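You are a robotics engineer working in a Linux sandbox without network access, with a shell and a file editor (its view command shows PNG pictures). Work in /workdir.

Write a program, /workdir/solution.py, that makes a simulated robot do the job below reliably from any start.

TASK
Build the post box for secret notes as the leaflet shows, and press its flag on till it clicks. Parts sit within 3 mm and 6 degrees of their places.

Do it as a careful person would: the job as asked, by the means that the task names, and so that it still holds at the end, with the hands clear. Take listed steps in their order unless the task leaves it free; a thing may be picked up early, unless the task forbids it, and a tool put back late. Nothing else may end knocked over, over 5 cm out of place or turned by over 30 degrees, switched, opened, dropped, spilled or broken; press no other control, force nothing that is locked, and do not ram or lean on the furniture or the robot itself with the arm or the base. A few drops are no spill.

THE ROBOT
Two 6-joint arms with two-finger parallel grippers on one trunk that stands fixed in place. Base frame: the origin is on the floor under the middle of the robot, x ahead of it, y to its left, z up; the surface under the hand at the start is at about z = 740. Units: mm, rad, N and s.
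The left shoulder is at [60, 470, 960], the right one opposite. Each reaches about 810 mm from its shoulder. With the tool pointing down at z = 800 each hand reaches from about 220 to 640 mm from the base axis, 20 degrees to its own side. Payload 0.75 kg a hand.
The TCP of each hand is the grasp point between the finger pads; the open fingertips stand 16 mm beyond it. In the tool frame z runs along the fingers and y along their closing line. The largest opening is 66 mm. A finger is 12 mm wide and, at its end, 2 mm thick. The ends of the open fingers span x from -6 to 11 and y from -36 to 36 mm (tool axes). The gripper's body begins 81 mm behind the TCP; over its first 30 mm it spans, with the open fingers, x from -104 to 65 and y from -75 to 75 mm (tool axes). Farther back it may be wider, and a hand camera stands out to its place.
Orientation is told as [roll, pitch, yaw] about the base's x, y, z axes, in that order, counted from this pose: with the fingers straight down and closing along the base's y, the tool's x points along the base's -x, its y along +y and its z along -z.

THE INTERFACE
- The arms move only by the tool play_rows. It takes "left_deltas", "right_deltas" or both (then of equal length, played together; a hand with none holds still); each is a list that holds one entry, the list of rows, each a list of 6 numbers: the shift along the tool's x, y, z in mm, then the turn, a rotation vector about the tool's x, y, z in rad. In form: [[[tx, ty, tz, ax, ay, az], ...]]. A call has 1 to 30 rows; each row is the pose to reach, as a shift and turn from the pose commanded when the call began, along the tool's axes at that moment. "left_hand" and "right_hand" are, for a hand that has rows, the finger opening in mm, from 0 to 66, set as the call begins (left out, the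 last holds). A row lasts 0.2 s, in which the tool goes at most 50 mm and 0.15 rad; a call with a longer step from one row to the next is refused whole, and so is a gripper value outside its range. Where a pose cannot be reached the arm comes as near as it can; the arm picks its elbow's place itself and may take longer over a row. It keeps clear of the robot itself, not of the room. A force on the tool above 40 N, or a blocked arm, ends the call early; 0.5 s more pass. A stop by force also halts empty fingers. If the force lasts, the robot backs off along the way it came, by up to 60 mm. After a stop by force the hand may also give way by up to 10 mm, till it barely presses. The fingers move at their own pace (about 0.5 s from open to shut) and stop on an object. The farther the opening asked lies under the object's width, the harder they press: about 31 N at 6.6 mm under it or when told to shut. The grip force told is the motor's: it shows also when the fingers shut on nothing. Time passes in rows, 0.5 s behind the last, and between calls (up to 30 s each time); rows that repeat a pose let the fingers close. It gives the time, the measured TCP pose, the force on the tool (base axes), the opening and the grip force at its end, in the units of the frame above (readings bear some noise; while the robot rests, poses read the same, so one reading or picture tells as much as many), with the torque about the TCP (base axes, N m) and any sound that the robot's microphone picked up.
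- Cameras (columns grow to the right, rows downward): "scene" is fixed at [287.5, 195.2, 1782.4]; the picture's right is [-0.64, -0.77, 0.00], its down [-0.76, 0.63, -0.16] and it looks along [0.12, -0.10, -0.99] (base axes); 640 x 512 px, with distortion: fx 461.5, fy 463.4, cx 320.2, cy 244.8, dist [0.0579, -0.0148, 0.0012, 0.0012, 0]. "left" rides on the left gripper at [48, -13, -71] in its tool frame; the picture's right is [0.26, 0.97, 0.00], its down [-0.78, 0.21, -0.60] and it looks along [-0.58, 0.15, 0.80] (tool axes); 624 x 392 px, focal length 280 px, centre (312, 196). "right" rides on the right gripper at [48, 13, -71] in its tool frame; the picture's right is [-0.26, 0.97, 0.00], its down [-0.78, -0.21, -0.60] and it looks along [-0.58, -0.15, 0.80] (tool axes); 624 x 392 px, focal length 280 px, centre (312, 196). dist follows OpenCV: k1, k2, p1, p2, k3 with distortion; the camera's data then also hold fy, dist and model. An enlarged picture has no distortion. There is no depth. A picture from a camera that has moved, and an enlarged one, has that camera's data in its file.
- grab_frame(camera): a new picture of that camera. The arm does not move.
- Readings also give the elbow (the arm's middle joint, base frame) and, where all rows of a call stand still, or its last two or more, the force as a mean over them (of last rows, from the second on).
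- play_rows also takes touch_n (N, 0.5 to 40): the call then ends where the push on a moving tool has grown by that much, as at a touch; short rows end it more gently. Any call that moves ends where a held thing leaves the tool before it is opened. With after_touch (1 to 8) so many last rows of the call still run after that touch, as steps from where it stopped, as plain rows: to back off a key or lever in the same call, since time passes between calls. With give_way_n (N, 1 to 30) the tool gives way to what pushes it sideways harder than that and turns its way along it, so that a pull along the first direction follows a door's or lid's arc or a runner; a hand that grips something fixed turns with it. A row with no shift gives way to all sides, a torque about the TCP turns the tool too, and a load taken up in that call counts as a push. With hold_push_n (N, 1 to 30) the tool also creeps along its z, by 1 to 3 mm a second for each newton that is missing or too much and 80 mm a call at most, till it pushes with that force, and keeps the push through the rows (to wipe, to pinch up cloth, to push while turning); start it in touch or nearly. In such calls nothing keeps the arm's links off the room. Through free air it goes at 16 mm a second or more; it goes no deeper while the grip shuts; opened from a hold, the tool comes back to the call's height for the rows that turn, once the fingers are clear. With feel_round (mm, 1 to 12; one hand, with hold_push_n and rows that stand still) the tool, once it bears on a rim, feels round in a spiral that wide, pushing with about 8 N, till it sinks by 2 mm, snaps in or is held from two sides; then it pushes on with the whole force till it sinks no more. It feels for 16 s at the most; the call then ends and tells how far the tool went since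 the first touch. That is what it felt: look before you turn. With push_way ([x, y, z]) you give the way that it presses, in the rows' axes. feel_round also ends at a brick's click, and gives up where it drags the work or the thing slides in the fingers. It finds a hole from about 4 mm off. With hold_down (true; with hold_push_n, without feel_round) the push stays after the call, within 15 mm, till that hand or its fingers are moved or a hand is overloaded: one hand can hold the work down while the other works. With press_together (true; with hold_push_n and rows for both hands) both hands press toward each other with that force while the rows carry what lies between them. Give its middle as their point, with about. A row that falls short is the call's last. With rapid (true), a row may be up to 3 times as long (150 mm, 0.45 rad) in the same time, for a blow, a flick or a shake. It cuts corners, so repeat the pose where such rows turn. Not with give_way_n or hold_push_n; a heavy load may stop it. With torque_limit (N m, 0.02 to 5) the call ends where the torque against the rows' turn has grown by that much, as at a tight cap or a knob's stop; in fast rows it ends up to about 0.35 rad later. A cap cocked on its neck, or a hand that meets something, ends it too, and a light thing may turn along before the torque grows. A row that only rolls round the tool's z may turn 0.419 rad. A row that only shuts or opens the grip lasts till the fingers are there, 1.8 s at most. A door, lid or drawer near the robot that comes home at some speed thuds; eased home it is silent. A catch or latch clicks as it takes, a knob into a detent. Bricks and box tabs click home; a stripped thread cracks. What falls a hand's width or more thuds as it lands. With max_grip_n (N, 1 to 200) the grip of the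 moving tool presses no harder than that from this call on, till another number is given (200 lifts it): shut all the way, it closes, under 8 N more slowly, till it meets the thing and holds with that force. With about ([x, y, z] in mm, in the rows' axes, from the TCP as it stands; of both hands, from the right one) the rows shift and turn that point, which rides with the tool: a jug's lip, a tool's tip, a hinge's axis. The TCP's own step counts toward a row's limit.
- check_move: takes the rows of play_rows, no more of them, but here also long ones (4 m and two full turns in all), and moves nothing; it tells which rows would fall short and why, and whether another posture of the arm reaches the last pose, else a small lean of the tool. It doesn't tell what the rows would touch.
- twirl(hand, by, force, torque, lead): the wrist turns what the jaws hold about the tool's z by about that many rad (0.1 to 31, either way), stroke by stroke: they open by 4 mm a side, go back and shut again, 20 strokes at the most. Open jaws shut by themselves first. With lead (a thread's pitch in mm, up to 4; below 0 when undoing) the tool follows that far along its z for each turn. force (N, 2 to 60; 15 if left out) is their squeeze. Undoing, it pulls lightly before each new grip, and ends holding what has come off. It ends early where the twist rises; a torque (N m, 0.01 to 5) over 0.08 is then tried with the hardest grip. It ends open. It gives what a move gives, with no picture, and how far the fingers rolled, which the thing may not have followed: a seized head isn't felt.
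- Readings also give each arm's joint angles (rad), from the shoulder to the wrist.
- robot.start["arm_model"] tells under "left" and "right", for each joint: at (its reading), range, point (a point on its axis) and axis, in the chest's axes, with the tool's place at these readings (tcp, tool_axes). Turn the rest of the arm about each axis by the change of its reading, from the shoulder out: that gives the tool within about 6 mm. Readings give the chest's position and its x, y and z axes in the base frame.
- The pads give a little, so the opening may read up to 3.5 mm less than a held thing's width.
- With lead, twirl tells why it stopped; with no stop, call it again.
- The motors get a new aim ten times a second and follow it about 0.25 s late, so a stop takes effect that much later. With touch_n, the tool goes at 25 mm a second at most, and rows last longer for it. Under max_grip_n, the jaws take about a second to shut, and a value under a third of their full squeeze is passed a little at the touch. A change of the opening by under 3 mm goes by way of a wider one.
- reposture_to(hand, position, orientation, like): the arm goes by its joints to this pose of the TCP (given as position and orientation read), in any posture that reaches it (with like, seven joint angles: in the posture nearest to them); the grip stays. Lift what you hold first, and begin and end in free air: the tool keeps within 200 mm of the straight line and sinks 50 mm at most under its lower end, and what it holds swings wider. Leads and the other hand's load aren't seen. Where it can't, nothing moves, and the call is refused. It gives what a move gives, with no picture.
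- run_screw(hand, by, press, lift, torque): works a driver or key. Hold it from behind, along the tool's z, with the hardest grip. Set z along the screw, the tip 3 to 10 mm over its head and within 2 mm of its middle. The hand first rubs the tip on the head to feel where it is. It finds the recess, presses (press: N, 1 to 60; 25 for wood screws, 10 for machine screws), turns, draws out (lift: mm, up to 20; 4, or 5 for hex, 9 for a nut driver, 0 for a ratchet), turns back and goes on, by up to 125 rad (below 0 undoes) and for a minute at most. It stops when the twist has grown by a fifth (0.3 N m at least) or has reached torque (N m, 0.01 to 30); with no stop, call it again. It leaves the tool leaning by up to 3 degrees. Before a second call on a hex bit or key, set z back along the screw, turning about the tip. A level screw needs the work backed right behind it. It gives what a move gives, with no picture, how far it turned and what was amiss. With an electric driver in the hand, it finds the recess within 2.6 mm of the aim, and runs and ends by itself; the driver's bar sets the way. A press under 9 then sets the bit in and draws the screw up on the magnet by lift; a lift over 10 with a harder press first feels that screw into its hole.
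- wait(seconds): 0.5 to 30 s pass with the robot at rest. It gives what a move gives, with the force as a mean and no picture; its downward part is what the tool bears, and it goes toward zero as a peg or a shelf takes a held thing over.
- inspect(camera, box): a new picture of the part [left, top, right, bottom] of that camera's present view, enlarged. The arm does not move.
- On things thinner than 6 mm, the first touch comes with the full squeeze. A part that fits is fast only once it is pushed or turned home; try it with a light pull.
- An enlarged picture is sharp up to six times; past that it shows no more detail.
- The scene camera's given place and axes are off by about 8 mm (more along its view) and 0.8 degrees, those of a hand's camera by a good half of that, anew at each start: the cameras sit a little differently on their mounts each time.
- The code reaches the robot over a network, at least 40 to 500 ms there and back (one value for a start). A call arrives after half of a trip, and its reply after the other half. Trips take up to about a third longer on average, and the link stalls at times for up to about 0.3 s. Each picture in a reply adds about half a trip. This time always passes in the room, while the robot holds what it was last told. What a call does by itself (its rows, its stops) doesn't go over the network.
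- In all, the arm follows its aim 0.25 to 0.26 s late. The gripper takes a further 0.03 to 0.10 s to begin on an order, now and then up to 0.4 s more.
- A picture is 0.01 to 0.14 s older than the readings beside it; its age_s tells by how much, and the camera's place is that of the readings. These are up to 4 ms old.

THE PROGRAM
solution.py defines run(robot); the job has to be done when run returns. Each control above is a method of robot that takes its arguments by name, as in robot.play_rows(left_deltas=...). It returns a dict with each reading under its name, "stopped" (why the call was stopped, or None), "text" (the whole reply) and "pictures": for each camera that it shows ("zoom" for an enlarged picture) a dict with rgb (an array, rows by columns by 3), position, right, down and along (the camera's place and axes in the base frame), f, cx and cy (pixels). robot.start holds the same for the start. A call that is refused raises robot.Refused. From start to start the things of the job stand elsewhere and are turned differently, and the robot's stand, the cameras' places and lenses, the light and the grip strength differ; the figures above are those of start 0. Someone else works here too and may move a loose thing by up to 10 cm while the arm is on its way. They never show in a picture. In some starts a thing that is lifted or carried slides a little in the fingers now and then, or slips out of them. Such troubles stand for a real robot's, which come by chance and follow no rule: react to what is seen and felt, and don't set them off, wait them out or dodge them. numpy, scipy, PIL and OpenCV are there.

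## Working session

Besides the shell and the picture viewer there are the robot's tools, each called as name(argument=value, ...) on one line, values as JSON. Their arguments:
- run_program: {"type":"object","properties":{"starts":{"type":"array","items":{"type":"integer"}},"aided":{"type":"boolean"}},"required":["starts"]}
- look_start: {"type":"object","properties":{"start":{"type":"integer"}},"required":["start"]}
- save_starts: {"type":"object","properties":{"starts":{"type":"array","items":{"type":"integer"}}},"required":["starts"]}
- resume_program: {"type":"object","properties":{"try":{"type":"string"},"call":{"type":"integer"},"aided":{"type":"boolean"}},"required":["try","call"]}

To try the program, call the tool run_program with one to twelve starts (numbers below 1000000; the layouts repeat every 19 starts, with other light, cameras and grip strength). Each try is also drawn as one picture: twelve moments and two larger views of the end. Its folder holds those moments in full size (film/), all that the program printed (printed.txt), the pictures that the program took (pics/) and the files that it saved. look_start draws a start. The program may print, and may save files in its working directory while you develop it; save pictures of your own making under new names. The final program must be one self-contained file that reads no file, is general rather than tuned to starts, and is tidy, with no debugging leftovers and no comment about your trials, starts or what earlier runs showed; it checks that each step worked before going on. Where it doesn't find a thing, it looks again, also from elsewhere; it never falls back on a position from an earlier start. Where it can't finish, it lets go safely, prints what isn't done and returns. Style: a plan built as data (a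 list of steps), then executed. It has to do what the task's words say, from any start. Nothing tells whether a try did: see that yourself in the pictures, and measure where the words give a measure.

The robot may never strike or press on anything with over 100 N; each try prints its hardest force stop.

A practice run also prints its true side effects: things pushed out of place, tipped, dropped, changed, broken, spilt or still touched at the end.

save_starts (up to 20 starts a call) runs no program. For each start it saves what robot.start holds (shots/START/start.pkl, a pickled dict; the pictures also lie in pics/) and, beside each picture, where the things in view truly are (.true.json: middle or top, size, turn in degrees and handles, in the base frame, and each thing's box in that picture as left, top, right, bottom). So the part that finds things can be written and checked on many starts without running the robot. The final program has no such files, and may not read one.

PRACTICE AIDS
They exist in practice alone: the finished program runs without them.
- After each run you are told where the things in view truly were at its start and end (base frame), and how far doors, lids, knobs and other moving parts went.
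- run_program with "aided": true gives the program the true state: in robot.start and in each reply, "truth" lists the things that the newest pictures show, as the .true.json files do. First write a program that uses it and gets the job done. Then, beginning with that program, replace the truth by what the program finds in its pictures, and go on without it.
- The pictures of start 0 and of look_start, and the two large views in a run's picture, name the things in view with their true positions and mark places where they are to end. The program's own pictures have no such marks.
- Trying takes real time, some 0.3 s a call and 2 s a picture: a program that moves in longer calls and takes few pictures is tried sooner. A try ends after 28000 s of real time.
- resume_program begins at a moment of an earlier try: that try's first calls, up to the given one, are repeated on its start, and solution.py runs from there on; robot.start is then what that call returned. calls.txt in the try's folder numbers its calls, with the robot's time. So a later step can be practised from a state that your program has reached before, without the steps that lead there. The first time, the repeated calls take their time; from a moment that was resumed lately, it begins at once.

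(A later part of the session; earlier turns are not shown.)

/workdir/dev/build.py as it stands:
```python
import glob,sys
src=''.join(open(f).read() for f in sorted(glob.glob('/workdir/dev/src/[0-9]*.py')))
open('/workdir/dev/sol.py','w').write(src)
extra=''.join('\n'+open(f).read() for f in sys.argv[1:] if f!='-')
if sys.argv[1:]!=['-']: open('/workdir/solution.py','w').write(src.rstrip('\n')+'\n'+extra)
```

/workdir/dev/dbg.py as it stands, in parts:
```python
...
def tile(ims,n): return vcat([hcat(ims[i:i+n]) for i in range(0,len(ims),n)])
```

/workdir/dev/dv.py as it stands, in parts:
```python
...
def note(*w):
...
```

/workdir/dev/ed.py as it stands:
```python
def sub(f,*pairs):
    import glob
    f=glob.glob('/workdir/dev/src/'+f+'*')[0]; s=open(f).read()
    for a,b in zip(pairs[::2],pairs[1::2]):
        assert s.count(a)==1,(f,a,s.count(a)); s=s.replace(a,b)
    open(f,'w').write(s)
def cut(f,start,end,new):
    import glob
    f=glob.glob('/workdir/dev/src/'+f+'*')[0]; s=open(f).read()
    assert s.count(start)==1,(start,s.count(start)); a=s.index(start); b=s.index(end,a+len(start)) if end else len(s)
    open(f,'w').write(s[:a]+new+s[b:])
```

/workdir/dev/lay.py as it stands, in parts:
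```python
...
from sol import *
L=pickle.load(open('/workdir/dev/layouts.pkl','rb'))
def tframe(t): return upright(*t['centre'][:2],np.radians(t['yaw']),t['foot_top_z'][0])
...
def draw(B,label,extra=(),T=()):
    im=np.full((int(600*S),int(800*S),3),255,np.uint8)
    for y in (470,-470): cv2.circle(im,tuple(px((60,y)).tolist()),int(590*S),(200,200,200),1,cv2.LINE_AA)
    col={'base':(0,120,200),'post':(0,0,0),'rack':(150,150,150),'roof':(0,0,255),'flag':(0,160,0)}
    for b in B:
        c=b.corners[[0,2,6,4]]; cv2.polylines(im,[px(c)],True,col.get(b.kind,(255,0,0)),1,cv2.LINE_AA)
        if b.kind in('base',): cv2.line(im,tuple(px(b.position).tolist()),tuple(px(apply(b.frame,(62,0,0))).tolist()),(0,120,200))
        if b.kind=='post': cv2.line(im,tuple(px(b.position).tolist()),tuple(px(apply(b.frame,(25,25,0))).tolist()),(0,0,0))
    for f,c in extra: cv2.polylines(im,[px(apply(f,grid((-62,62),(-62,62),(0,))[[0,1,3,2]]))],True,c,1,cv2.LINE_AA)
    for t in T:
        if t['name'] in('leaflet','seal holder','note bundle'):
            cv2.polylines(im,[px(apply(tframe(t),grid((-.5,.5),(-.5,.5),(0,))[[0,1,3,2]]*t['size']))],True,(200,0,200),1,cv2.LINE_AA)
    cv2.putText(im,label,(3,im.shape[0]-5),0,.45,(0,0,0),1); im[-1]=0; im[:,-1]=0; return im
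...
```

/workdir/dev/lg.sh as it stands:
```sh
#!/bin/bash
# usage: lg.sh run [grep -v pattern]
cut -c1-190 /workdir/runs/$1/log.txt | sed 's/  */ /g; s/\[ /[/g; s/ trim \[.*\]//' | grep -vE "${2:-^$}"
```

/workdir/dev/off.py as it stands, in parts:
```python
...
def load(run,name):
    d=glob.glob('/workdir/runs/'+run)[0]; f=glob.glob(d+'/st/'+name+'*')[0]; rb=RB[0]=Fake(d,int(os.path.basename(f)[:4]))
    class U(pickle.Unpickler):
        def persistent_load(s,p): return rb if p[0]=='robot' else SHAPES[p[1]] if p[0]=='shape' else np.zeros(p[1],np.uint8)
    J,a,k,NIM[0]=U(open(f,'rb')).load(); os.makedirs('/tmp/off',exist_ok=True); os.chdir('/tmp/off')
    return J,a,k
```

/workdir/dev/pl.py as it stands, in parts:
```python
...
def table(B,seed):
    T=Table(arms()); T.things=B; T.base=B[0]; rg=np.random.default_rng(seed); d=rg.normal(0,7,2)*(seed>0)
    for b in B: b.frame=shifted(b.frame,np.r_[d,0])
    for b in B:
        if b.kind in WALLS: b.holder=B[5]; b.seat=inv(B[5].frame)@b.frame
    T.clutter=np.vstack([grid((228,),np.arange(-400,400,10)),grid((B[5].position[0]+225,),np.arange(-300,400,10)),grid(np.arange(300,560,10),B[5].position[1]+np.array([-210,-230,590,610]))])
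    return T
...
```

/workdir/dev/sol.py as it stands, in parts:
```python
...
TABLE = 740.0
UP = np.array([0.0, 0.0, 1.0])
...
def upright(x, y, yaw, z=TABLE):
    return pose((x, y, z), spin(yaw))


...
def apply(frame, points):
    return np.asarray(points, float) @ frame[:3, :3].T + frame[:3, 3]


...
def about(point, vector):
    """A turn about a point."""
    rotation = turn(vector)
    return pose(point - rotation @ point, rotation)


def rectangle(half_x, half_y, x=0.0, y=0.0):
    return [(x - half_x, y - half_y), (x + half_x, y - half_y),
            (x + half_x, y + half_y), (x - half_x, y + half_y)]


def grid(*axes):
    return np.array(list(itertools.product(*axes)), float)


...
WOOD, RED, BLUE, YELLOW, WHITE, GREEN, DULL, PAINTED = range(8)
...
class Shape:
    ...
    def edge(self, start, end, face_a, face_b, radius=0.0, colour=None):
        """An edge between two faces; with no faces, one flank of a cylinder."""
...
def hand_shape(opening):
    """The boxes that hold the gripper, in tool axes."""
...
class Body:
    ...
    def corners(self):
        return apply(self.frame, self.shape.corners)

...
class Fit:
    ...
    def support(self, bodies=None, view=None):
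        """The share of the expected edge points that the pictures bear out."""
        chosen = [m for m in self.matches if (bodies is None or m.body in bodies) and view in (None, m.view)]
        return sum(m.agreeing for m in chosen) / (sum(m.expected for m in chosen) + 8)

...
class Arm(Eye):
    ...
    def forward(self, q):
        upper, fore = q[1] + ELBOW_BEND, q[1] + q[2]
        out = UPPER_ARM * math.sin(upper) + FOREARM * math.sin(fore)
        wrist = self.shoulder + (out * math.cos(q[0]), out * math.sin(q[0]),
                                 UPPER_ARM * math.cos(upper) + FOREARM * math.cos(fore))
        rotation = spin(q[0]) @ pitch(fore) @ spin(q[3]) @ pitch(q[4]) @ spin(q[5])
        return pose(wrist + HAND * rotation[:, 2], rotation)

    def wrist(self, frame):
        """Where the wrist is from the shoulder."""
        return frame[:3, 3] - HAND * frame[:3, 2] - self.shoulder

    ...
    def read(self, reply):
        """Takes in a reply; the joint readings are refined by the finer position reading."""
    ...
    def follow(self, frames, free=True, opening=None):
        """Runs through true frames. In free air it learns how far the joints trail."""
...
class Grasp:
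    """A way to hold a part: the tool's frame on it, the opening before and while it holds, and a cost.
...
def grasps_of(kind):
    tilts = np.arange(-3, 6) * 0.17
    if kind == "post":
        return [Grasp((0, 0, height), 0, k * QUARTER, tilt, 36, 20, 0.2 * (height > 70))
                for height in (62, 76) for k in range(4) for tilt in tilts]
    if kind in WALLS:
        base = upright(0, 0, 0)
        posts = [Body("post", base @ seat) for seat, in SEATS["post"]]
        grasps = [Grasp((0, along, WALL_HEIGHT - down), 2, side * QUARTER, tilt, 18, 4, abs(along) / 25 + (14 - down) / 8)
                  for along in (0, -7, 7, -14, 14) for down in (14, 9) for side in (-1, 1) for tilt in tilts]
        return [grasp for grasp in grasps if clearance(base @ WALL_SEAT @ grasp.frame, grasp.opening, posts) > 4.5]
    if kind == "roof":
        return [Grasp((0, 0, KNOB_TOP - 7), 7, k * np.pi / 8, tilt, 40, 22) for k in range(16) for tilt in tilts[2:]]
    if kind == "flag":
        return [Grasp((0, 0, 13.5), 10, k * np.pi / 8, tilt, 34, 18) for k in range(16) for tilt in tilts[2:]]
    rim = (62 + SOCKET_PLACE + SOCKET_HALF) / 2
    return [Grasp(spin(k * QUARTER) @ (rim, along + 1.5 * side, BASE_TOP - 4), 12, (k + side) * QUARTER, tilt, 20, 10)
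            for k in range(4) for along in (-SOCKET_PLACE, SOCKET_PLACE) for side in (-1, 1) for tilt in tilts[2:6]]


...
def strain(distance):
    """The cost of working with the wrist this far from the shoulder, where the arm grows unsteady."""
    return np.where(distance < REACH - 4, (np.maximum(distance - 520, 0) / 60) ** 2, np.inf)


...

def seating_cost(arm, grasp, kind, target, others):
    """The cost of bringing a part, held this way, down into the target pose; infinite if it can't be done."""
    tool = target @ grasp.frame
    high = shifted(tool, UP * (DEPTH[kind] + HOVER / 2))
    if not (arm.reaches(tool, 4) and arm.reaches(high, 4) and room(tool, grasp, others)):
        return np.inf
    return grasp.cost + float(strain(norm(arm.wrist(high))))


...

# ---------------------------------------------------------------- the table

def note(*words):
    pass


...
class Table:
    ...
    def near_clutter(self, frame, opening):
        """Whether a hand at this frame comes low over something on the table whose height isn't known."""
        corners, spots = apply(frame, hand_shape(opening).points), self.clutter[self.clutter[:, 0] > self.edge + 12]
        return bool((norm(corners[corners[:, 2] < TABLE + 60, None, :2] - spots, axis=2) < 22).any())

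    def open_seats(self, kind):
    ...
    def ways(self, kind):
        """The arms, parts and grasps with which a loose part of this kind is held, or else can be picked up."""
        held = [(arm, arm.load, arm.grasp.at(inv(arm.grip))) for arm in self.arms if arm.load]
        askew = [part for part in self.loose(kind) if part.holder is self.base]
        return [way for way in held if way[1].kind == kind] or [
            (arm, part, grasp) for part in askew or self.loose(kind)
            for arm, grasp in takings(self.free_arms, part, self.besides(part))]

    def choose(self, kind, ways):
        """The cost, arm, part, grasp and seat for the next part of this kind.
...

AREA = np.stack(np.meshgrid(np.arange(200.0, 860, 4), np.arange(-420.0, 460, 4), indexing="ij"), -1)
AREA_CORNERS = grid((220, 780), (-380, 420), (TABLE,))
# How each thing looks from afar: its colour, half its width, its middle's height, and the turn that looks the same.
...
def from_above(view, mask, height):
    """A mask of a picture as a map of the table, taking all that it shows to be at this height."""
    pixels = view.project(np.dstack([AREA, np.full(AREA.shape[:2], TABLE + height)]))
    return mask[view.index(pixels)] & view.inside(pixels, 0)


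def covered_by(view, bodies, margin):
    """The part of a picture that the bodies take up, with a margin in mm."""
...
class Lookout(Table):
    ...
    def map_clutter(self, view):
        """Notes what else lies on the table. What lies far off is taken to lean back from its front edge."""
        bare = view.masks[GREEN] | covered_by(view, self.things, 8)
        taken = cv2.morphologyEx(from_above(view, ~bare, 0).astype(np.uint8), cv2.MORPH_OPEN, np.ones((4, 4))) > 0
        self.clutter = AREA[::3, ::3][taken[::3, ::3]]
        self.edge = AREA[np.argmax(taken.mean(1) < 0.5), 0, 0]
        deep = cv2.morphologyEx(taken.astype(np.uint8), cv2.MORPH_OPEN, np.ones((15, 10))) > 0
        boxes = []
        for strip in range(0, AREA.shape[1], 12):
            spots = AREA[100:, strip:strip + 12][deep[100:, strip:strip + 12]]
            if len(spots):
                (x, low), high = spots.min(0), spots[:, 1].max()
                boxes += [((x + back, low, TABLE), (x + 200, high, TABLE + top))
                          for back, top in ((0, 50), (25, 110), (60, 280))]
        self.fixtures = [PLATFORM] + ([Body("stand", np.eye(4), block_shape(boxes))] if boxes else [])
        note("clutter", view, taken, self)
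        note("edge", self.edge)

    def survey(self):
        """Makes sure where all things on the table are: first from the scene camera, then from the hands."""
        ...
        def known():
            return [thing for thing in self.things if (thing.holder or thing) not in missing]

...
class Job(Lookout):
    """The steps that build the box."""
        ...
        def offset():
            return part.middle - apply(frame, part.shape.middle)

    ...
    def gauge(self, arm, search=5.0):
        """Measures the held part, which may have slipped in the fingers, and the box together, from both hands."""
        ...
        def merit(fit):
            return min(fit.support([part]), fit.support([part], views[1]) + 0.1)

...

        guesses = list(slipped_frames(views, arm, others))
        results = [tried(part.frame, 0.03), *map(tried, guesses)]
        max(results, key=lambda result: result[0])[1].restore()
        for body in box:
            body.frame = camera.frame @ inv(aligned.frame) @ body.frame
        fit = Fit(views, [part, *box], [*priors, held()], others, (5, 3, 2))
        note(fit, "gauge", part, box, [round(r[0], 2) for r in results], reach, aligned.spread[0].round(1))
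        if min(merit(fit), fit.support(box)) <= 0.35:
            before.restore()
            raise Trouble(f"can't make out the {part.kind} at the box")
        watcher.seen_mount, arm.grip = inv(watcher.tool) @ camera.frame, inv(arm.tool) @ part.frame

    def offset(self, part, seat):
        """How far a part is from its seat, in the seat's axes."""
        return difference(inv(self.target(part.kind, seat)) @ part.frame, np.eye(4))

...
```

View /workdir/dev/a.png

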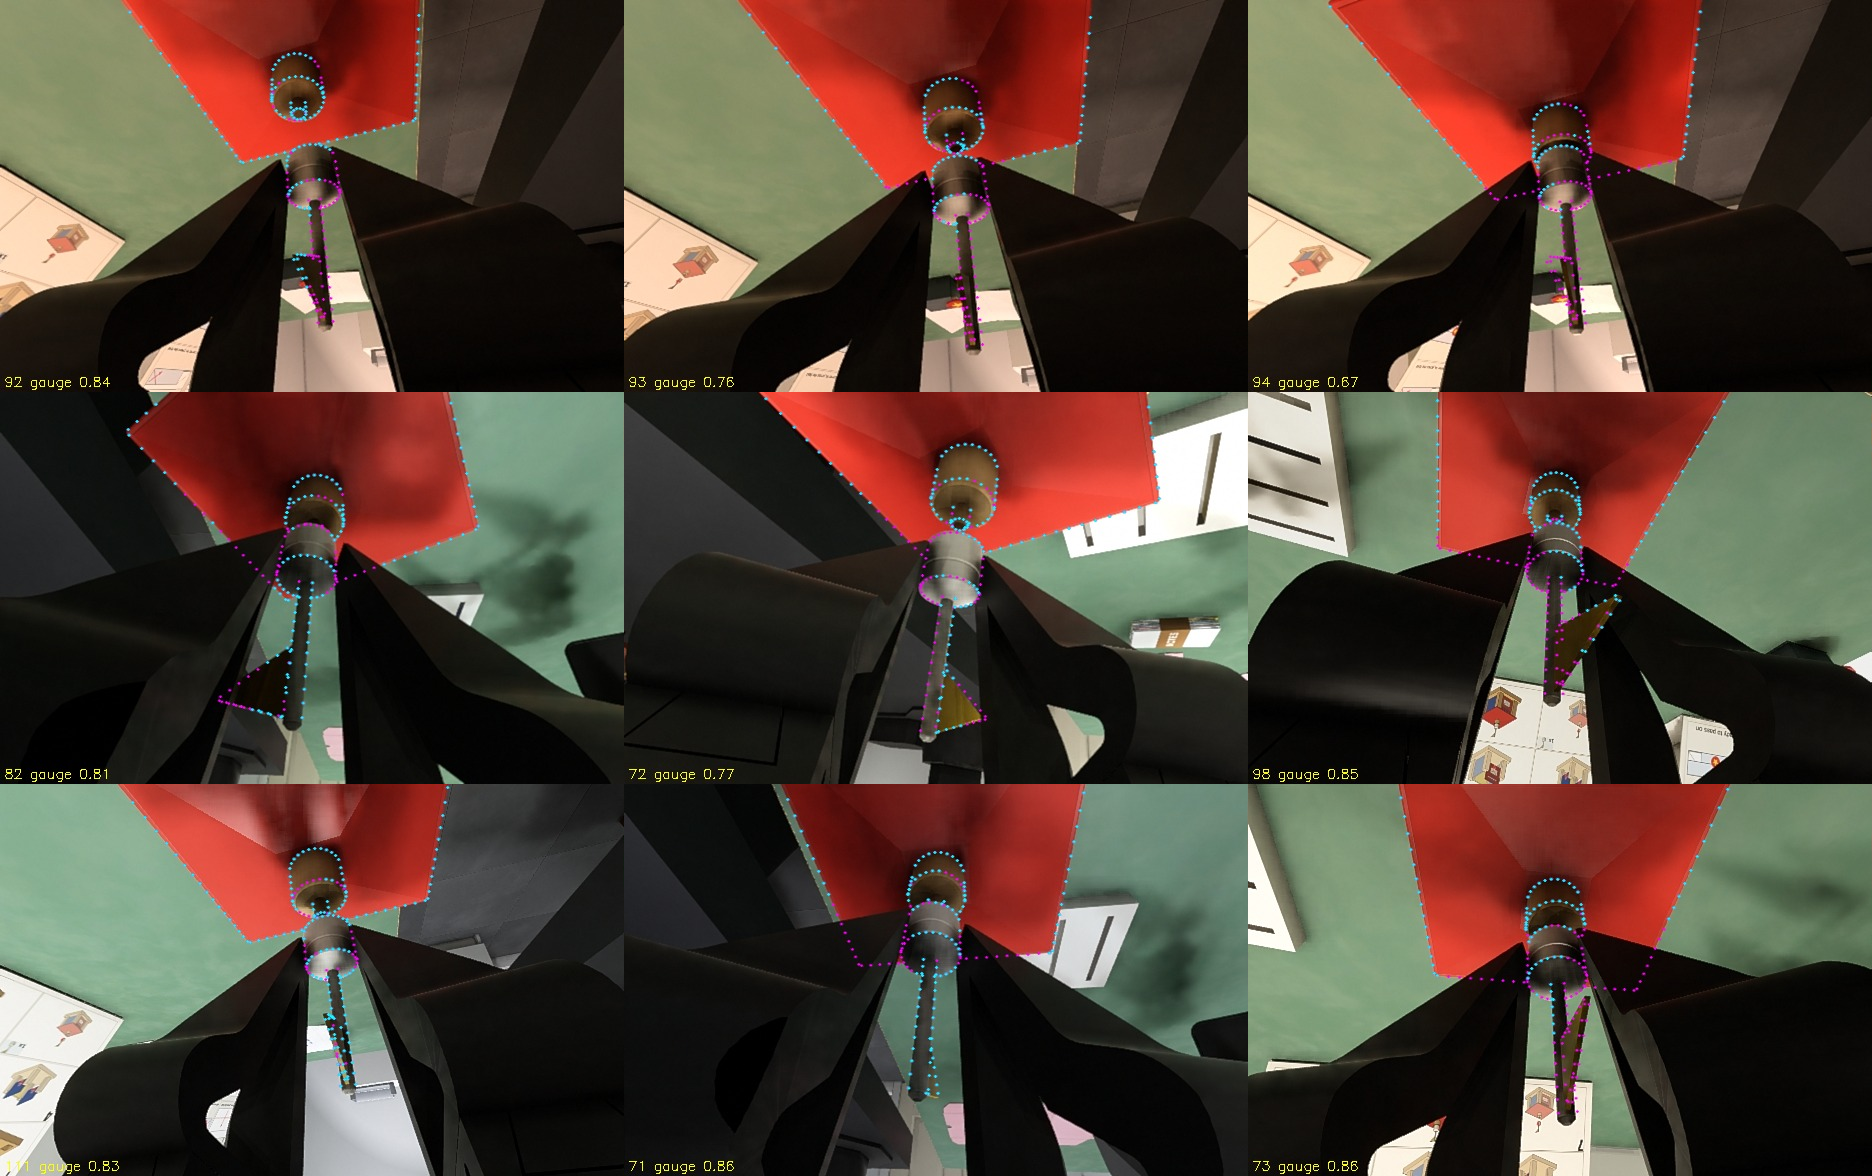

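```bash
cd /workdir/dev; cat > /tmp/c1.py <<'E'
exec(open('/workdir/dev/off.py').read())
LAY=pickle.load(open('/workdir/dev/layouts.pkl','rb'))
ims=[]
for d in sorted(glob.glob('/workdir/runs/03[79]*')):
    run=os.path.basename(d); f=sorted(glob.glob(d+'/st/*_survey.pkl'))[1]
    J,a,k=load(run,os.path.basename(f)[:4]+'_survey')
    for arm in J.arms: arm.move=arm.follow=lambda *a,**k:None
    got=[]
    def nt(*w):
        if w[0]=='clutter': got.append(w); raise KeyError
    globals()['note']=nt
    try: J.survey()
    except Exception as e: pass
    if not got: print(run,'none'); continue
    _,view,taken,_=got[0]
    seen=from_above(view,np.ones_like(view.robot),0)
    im=np.full(seen.shape+(3,),255,np.uint8); im[taken]=(200,0,200); im[~seen]=(90,90,90)
    im=np.ascontiguousarray(cv2.resize(im,None,fx=1.6,fy=1.6,interpolation=cv2.INTER_NEAREST))
    px=lambda p:((np.array(p)[...,1::-1]-(-420,200))*0.4).round().astype(np.int32)
    for b in J.things: cv2.polylines(im,[px(b.corners[[0,2,6,4]])],True,(0,120,0),1)
    for t in LAY[int(run.split('start')[1])%19]:
        if t['name'] in('leaflet','seal holder','note bundle'): cv2.polylines(im,[px(apply(upright(*t['centre'][:2],np.radians(t['yaw'])),grid((-.5,.5),(-.5,.5),(0,))[[0,1,3,2]]*t['size']))],True,(0,0,255),1)
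    cv2.rectangle(im,tuple(px((270,-340)).tolist()),tuple(px((590,340)).tolist()),(255,0,0),1)
    im=np.ascontiguousarray(im[::-1,::-1]); cv2.putText(im,run[-3:],(3,15),0,.5,(0,160,255),1); im[-1]=0; im[:,-1]=0; ims.append(im)
cv2.imwrite('/workdir/dev/a.png',tile(ims,5))
E
python /tmp/c1.py
```

```text
(no output)
```

View /workdir/dev/a.png

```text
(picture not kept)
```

```bash
cd /workdir/dev; python - <<'E'
from ed import *
sub('70','''        """Notes what else lies on the table. What lies far off is taken to lean back from its front edge."""
        bare = view.masks[GREEN] | covered_by(view, self.things, 8)
        taken = cv2.morphologyEx(from_above(view, ~bare, 0).astype(np.uint8), cv2.MORPH_OPEN, np.ones((4, 4))) > 0
        self.clutter = AREA[::3, ::3][taken[::3, ::3]]
        self.edge = AREA[np.argmax(taken.mean(1) < 0.5), 0, 0]
''','''        """Notes what else lies on the table, or may lie there unseen.
        What lies far off is taken to lean back from its front edge."""
        bare = view.masks[GREEN] | covered_by(view, self.things, 8)
        taken = cv2.morphologyEx(from_above(view, ~bare, 0).astype(np.uint8), cv2.MORPH_OPEN, np.ones((4, 4))) > 0
        seen = from_above(view, np.ones_like(bare), 0)
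        self.clutter = AREA[::3, ::3][(taken | ~seen)[::3, ::3]]
        self.edge = AREA[np.argmax(taken.sum(1) < 0.5 * seen.sum(1)), 0, 0]
''',
'''AREA = np.stack(np.meshgrid(np.arange(200.0, 860, 4), np.arange(-420.0, 460, 4), indexing="ij"), -1)
''','')
sub('60','''# ---------------------------------------------------------------- the table
''','''# ---------------------------------------------------------------- the table

AREA = np.stack(np.meshgrid(np.arange(200.0, 860, 4), np.arange(-420.0, 460, 4), indexing="ij"), -1)

''',
'''        """Whether a hand at this frame comes low over something on the table whose height isn't known."""
        corners, spots = apply(frame, hand_shape(opening).points), self.clutter[self.clutter[:, 0] > self.edge + 12]
        return bool((norm(corners[corners[:, 2] < TABLE + 60, None, :2] - spots, axis=2) < 22).any())
''','''        """Whether a hand at this frame comes low over something whose height isn't known, or off the map."""
        corners, spots = apply(frame, hand_shape(opening).points), self.clutter[self.clutter[:, 0] > self.edge + 12]
        low = corners[(corners[:, 2] < TABLE + 60) & (corners[:, 0] > self.edge - 10), :2]
        return bool((norm(low[:, None] - spots, axis=2) < 22).any() or (np.abs(low[:, 1]) > -AREA[0, 0, 1]).any())
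''')
sub('50','''        return [Grasp((0, 0, 13.5), 10, k * np.pi / 8, tilt, 34, 18) for k in range(16) for tilt in tilts[2:]]
''','''        return [Grasp((0, 0, height), 10, k * np.pi / 8, tilt, 34, 18, (height - 11.5) / 10)
                for height in (11.5, 13.5) for k in range(16) for tilt in tilts[2:]]
''',
'''def seating_cost(arm, grasp, kind, target, others):
''','''def pennant_cost(arm, grasp):
    """The cost of holding the flag so that the hand's camera can't tell well where its pennant points."""
    x, y, _ = apply(grasp.frame, arm.mount[:3, 3])
    return min(2 * abs(abs(math.atan2(x, y)) - 0.6), 1.2)


def seating_cost(arm, grasp, kind, target, others):
''',
'''    return grasp.cost + float(strain(norm(arm.wrist(high))))
''','''    return grasp.cost + float(strain(norm(arm.wrist(high)))) + (pennant_cost(arm, grasp) if kind == "flag" else 0)
''')
E
python build.py -; cat > /tmp/m1.py <<'E'
exec(open('/workdir/dev/off.py').read())
import multiprocessing as mp
def one(d):
    run=os.path.basename(d); out=[]
    for f in sorted(glob.glob(d+'/st/*_make_room.pkl'))[::-1]:
        J,a,k=load(run,os.path.basename(f)[:-4])
        if a[0]!='flag': break
        if any(x.load for x in J.arms): continue
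        t=time.time(); c=J.choose('flag',J.ways('flag'))
        if c[0]==np.inf: out.append('inf'); continue
        cost,arm,part,g,seat=c; dd=inv(g.frame)[:3,1]
        out.append('%s cost %.2f pen %.2f h %.1f phi %.0f tilt %.0f  %.1fs'%(arm.name,cost,pennant_cost(arm,g),g.pinch[2,3],np.degrees(np.arctan2(dd[1],dd[0])),np.degrees(np.arccos(-g.frame[2,2])),time.time()-t))
    return run+' '+' | '.join(out)
with mp.Pool(2) as P:
    for r in P.map(one,sorted(glob.glob('/workdir/runs/03[79]*'))): print(r)
E
python /tmp/m1.py
```

```text
multiprocessing.pool.RemoteTraceback: 
"""
Traceback (most recent call last):
  File "/tmp/m1.py", line 9, in one
    t=time.time(); c=J.choose('flag',J.ways('flag'))
                     ~~~~~~~~^^^^^^^^^^^^^^^^^^^^^^^
  File "sol", line 1191, in choose
  File "sol", line 1191, in <lambda>
  File "sol", line 1134, in whim
AttributeError: 'Job' object has no attribute 'dice'
"""

The above exception was the direct cause of the following exception:

Traceback (most recent call last):
  File "/tmp/m1.py", line 15, in <module>
    for r in P.map(one,sorted(glob.glob('/workdir/runs/03[79]*'))): print(r)
             ~~~~~^^^^^^^^^^^^^^^^^^^^^^^^^^^^^^^^^^^^^^^^^^^^^^^^
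AttributeError: 'Job' object has no attribute 'dice'
```

```bash
cd /workdir/dev; sed -i "s/    J,a,k,NIM\[0\]=U(open(f,'rb')).load();/    J,a,k,NIM[0]=U(open(f,'rb')).load(); J.__dict__.setdefault('dice',np.random.default_rng(0)); J.__dict__.setdefault('setbacks',0); J.__dict__.setdefault('edge',240.0);/" off.py; python /tmp/m1.py
```

```text
037_start121 right cost 1.81 pen 0.53 h 13.5 phi 25 tilt 29  0.4s
037_start126 left cost 1.60 pen 0.24 h 13.5 phi 25 tilt 29  0.1s
037_start127 right cost 0.79 pen 0.69 h 11.5 phi -0 tilt 0  0.4s
037_start130 left cost 1.21 pen 0.02 h 13.5 phi 24 tilt 19  0.1s
037_start131 right cost 0.73 pen 0.65 h 11.5 phi 23 tilt 10  0.3s
037_start133 left cost 0.11 pen 0.08 h 11.5 phi 23 tilt 10  0.2s
037_start134 inf
037_start135 inf
037_start136 right cost 1.01 pen 0.30 h 11.5 phi -0 tilt 10  0.5s
037_start137 
037_start138 right cost 1.18 pen 0.81 h 11.5 phi 23 tilt 10  0.2s
037_start139 right cost 0.79 pen 0.04 h 11.5 phi -23 tilt 0  0.5s
039_start150 right cost 0.76 pen 0.08 h 11.5 phi -23 tilt 0  0.3s
039_start151 left cost 1.01 pen 0.87 h 11.5 phi -23 tilt 0  0.3s
039_start152 left cost 0.97 pen 0.58 h 11.5 phi -0 tilt 0  0.2s
039_start153 left cost 0.84 pen 0.26 h 11.5 phi 23 tilt 0  0.5s | inf
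039_start154 inf
039_start155 right cost 1.00 pen 0.87 h 11.5 phi 23 tilt 10  0.4s
039_start156 left cost 2.21 pen 1.20 h 13.5 phi 131 tilt 29  0.1s
039_start157 right cost 1.46 pen 0.93 h 11.5 phi -0 tilt 10  0.3s
039_start158 right cost 0.86 pen 0.12 h 11.5 phi -23 tilt 0  0.5s
039_start159 right cost 1.80 pen 0.79 h 13.5 phi -0 tilt 19  0.3s
```

```bash
cd /workdir; dev/lg.sh 039_start154 "sink|gauge|sight|ready" | grep -n -B12 -A10 "missed the roof" | cut -c1-170; echo ------; dev/lg.sh 039_start157 "sink|gauge|sight|ready| put " | grep -n -B7 -A7 -E "^[a-z]" | cut -c1-170
```

```text
60- 383 941 r tried [0.44 0.32 71.47 0.38 -0.63 -0.32] F [-0.6 -0.4 0.8] w 2.7 71.7
61- 393 966 v060 examine 0.87 0.8 0.77 [0.42 -1.47 -0.55] [0.49 -0.46 0.08]
62- 393 966 build right red wall 0.56 [324.7 -207.19 745.7 ] [-42. 0. 20.] [0. 0. 61.] 19.0
63- 397 987 v061 spot 0.92 0.87 [324.58 -206.97 745.49] 0.1
64- 402 996 r down [0.32 0.74 0.46 0.06 -0.12 -0.07] F [2.6 2.8 -2. ] w 17.9
65- 403 997 r closed [-0.08 0.73 0.72 0.26 -0.22 0. ] F [1.4 1.8 0. ] w 2.8
66- 425 1056 r tried [0.44 1.31 71.81 0.56 -0.71 -0.05] F [-2.9 -4.7 -0.9] w 2.8 72.2
67- 436 1085 v065 examine 0.88 0.81 0.79 [-0.12 -0.32 0.35] [-0.82 0.13 0.21]
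68- 436 1085 build left roof 0.02 [555.31 220.49 740. ] [0. 0. 90.] [0. 0. 34.] 10.0
69- 439 1105 v066 spot 0.83 0.83 [528.07 215.32 739.87] -0.2
70- 445 1114 l down [-0.53 0.41 -0.87 0.23 -0.01 -0.21] F [2.3 -1. -2. ] w 40.1
71- 446 1116 l closed [-1.03 0.65 -0.59 0.26 0.19 -0.11] F [0.8 -1. -2.4] w 0.1
72:put the roof on: the fingers missed the roof
73- 455 1123 v072 clutter 697
74- 455 1123 edge 200.0
75- 455 1123 build left roof 0.02 [460.49 211.79 740. ] [0. 0. 90.] [0. 0. 34.] 10.0
76- 457 1143 v073 spot 0.83 0.83 [461.62 207.88 739.75] -0.1
77- 460 1150 l down [0.84 0.6 0.48 0.15 0.2 0.11] F [0.3 -0.7 1.2] w 40.0
78- 461 1151 l closed [0.83 1.15 -0.42 -0.02 -0.09 0.08] F [1.9 -2.1 7.5] w 21.0
79- 483 1204 l tried [-0.53 -0.33 2.16 0.51 0.51 -0.07] F [0.3 -0.2 0.1] w 21.0 2.9
80- 488 1213 v077 examine 0.85 0.82 0.8 [-0.55 -0.03 -0.07] [0.41 -0.22 0.17]
81- 491 1225 v078 spot 0.76 0.76 [571.64 24.78 739.05] 1.4
82- 495 1232 l down [-0.47 -0.56 0.3 -0.08 0.21 0.26] F [-2.7 2.6 0.8] w 33.7
------
8- 69 152 r down [-0.92 -0.51 -1.24 -0.19 0.17 -0.06] F [-0.9 -0.9 -0.8] w 34.0
9- 70 154 r closed [0.3 0.3 -0.73 0.07 -0.07 -0.42] F [0.7 0.8 0.4] w 16.7
10- 85 191 v021 spot 0.63 0.63 [474.33 -295.88 740.86] -0.5
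11- 85 191 build left post 0.7 [416.7 168.09 740. ] [42. 42. 6.] [0. 0. 62.] 19.0
12- 88 211 v022 spot 0.88 0.88 [416.53 167.83 740.72] 0.1
13- 95 220 l down [0.76 -0.36 -0.41 0.05 -0.07 0.04] F [-0.6 0.9 -2. ] w 36.0
14- 96 222 l closed [1.23 -1.94 1. -0.17 -0.17 0.49] F [-2. 2. 0.2] w 19.4
15:stand the first post in the base: the post slipped out of the fingers
16- 118 251 v035 fallen 0.89 scene post [661.53 115.19 742.03] [0.99 -0.17 0.01]
17- 118 251 v036 clutter 1025
18- 118 251 edge 356.0
19- 125 300 v037 study 0.82 post [659.38 112.96 749.29] [0.99 -0.16 0.01]
20- 125 300 v038 study 0.89 post [659.29 113.04 749.49] [0.99 -0.16 0.01]
21- 125 300 foot [536.26 76.65 816.42] [614.87 120.25 749.07] [703.7 105.82 749.9 ]
22- 125 300 build left post 0.94 [529.23 233.17 740. ] [42. 42. 6.] [0. 0. 76.] 19.0
--
39- 231 552 v053 examine 0.90 0.85 0.86 [0.2 -0.12 0.16] [0.05 0.11 0.55]
40- 231 552 slide left [482.81 53.9 -0.38] [420.35 -33.52 0.02] [-57.15 40.5 16. ] 0.02
41- 234 569 v054 spot 0.89 0.81 [482.98 53.87 740.45] 0.0
42- 242 592 l down [-0.17 0.4 0.23 0.5 -0.47 -0.14] F [-3.5 2.8 1.4] w 20.0
43- 243 594 l closed [0.41 -0.01 -0.03 0.39 -0.64 -0.1 ] F [-1.4 1.3 3.3] w 9.2
44- 246 608 l slid [2.25 0.05 2.18 -0.11 -0.39 0.12] F [-1.7 3.4 1.5] w 9.2
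45- 250 615 v055 spot 0.90 0.81 [423.1 -30.42 740.33] -0.0
46:stand the fourth post in the base: no way to bring the post to its seat
47- 263 623 v065 fallen 0.89 scene post [661.56 115.22 741.95] [-0.99 0.17 -0.01]
48- 263 623 v066 clutter 1025
49- 263 623 edge 356.0
50- 269 658 v067 study 0.89 post [658.7 112.61 750.98] [-0.99 0.16 -0. ]
51- 269 658 v068 study 0.89 post [658.7 112.61 750.98] [-0.99 0.16 -0. ]
52- 269 658 foot [614.87 120.25 749.07] [614.29 119.86 750.89] [703.11 105.35 751.06]
53- 269 658 righting left post [0. 0. 62.] 52.0
--
61- 301 730 l closed [-0.32 -1.48 -0.04 -0.22 -0.08 -0.4 ] F [0.7 -0.4 4.4] w 19.2
62- 320 776 l tried [0.62 0.73 13.95 0.08 0.67 0.25] F [-1.6 3.7 9.1] w 19.2 14.1
63- 333 797 l tried [0.59 0.37 11.37 0.25 0.16 -0.23] F [-1. 1.9 1. ] w 19.2 11.4
64- 340 810 v077 examine 0.94 0.92 0.93 [0.2 0.21 0.3 ] [-0.03 0.07 -0.34]
65- 340 810 build right yellow wall 0.1 [557.4 -157.26 746. ] [42. -0. 20.] [0. 0. 61.] 10.0
66- 343 825 v078 spot 0.87 0.85 [558.47 -157.37 746.05] 0.1
67- 350 836 r down [-0.99 -0.07 -5.88 -0.22 0.31 -0.13] F [4.8 3. -1.2] w 17.6
68:slide the yellow wall in at the back: the fingers met something at the yellow wall
69- 358 844 v083 clutter 1024
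70- 358 844 edge 356.0
71- 358 844 build right yellow wall 0.09 [557.41 -157.3 746. ] [42. -0. 20.] [0. 0. 61.] 10.0
72- 360 858 v084 spot 0.87 0.86 [558.24 -157.46 746.33] -0.1
73- 365 868 r down [0.56 0.29 -0.03 0.08 -0.15 -0.06] F [0.8 -0.6 -0.2] w 17.7
74- 366 869 r closed [0.09 -0.09 -0.14 -0.06 -0. -0. ] F [-1.3 -1.3 1.3] w 2.8
75- 388 921 r tried [0.29 -0.32 70.66 -0.86 0.11 0.16] F [-0.1 1. 0.1] w 2.8 71.2
--
104- 559 1365 r closed [-0.95 0.48 -0.35 0.11 0.36 0.14] F [1. 0.6 0.3] w 17.0
105- 582 1438 r tried [-0.08 -0.23 2.91 -7.74 0.16 -0.48] F [0.1 1.5 1.1] w 17.0 3.3
106- 586 1446 r pressed [-0.14 -0.1 1.24 -8.37 0.47 -0.19] F [-3.9 -1.8 5.7] w 17.0 1.7
107- 601 1478 r tried [-0.32 0.43 5.05 1.03 -0.19 0.31] F [0.6 0.5 1.3] w 17.0 5.1
108- call 603 play_rows heard: snap
109- 607 1490 v116 examine 0.88 0.84 0.86 [-1.42 1.22 0.89] [0.43 0.02 0.11]
110-The post box is built.
111:real time 1628 cpu 266
```

```bash
cd /workdir/dev; python - <<'E'
from ed import *
sub('80','''        if min(merit(fit), fit.support(box)) <= 0.35:''','''        if min(merit(fit), fit.support(box)) <= 0.35 - 0.02 * self.setbacks:''')
E
cat > twist.py <<'E'
# development harness: after the click, tries whether the flag turns on its peg
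_press=Job.press_home
def press_home(J,arm,seat):
    ok=_press(J,arm,seat)
    if ok and arm.load.kind=='flag':
        J.gauge(arm); note(arm,'clicked',J.offset(arm.load,seat))
        aim=arm.forward(arm.aim+arm.offsets); c=arm.load.position
        for i in range(1,5):
            arm.follow([about(c,UP*0.06*(i-1+s/4))@aim for s in (1,2,3,4,4)],free=False)
            note(arm,'twist',J.offset(arm.load,seat),RB[0].last[arm.name+'_torque'])
        try: J.gauge(arm); note(arm,'twisted',J.offset(arm.load,seat))
        except Trouble as e: print(e)
    return ok
Job.press_home=press_home
E
cd ..; python dev/build.py dev/dbg.py dev/dv.py dev/twist.py
```

```text
(no output)
```

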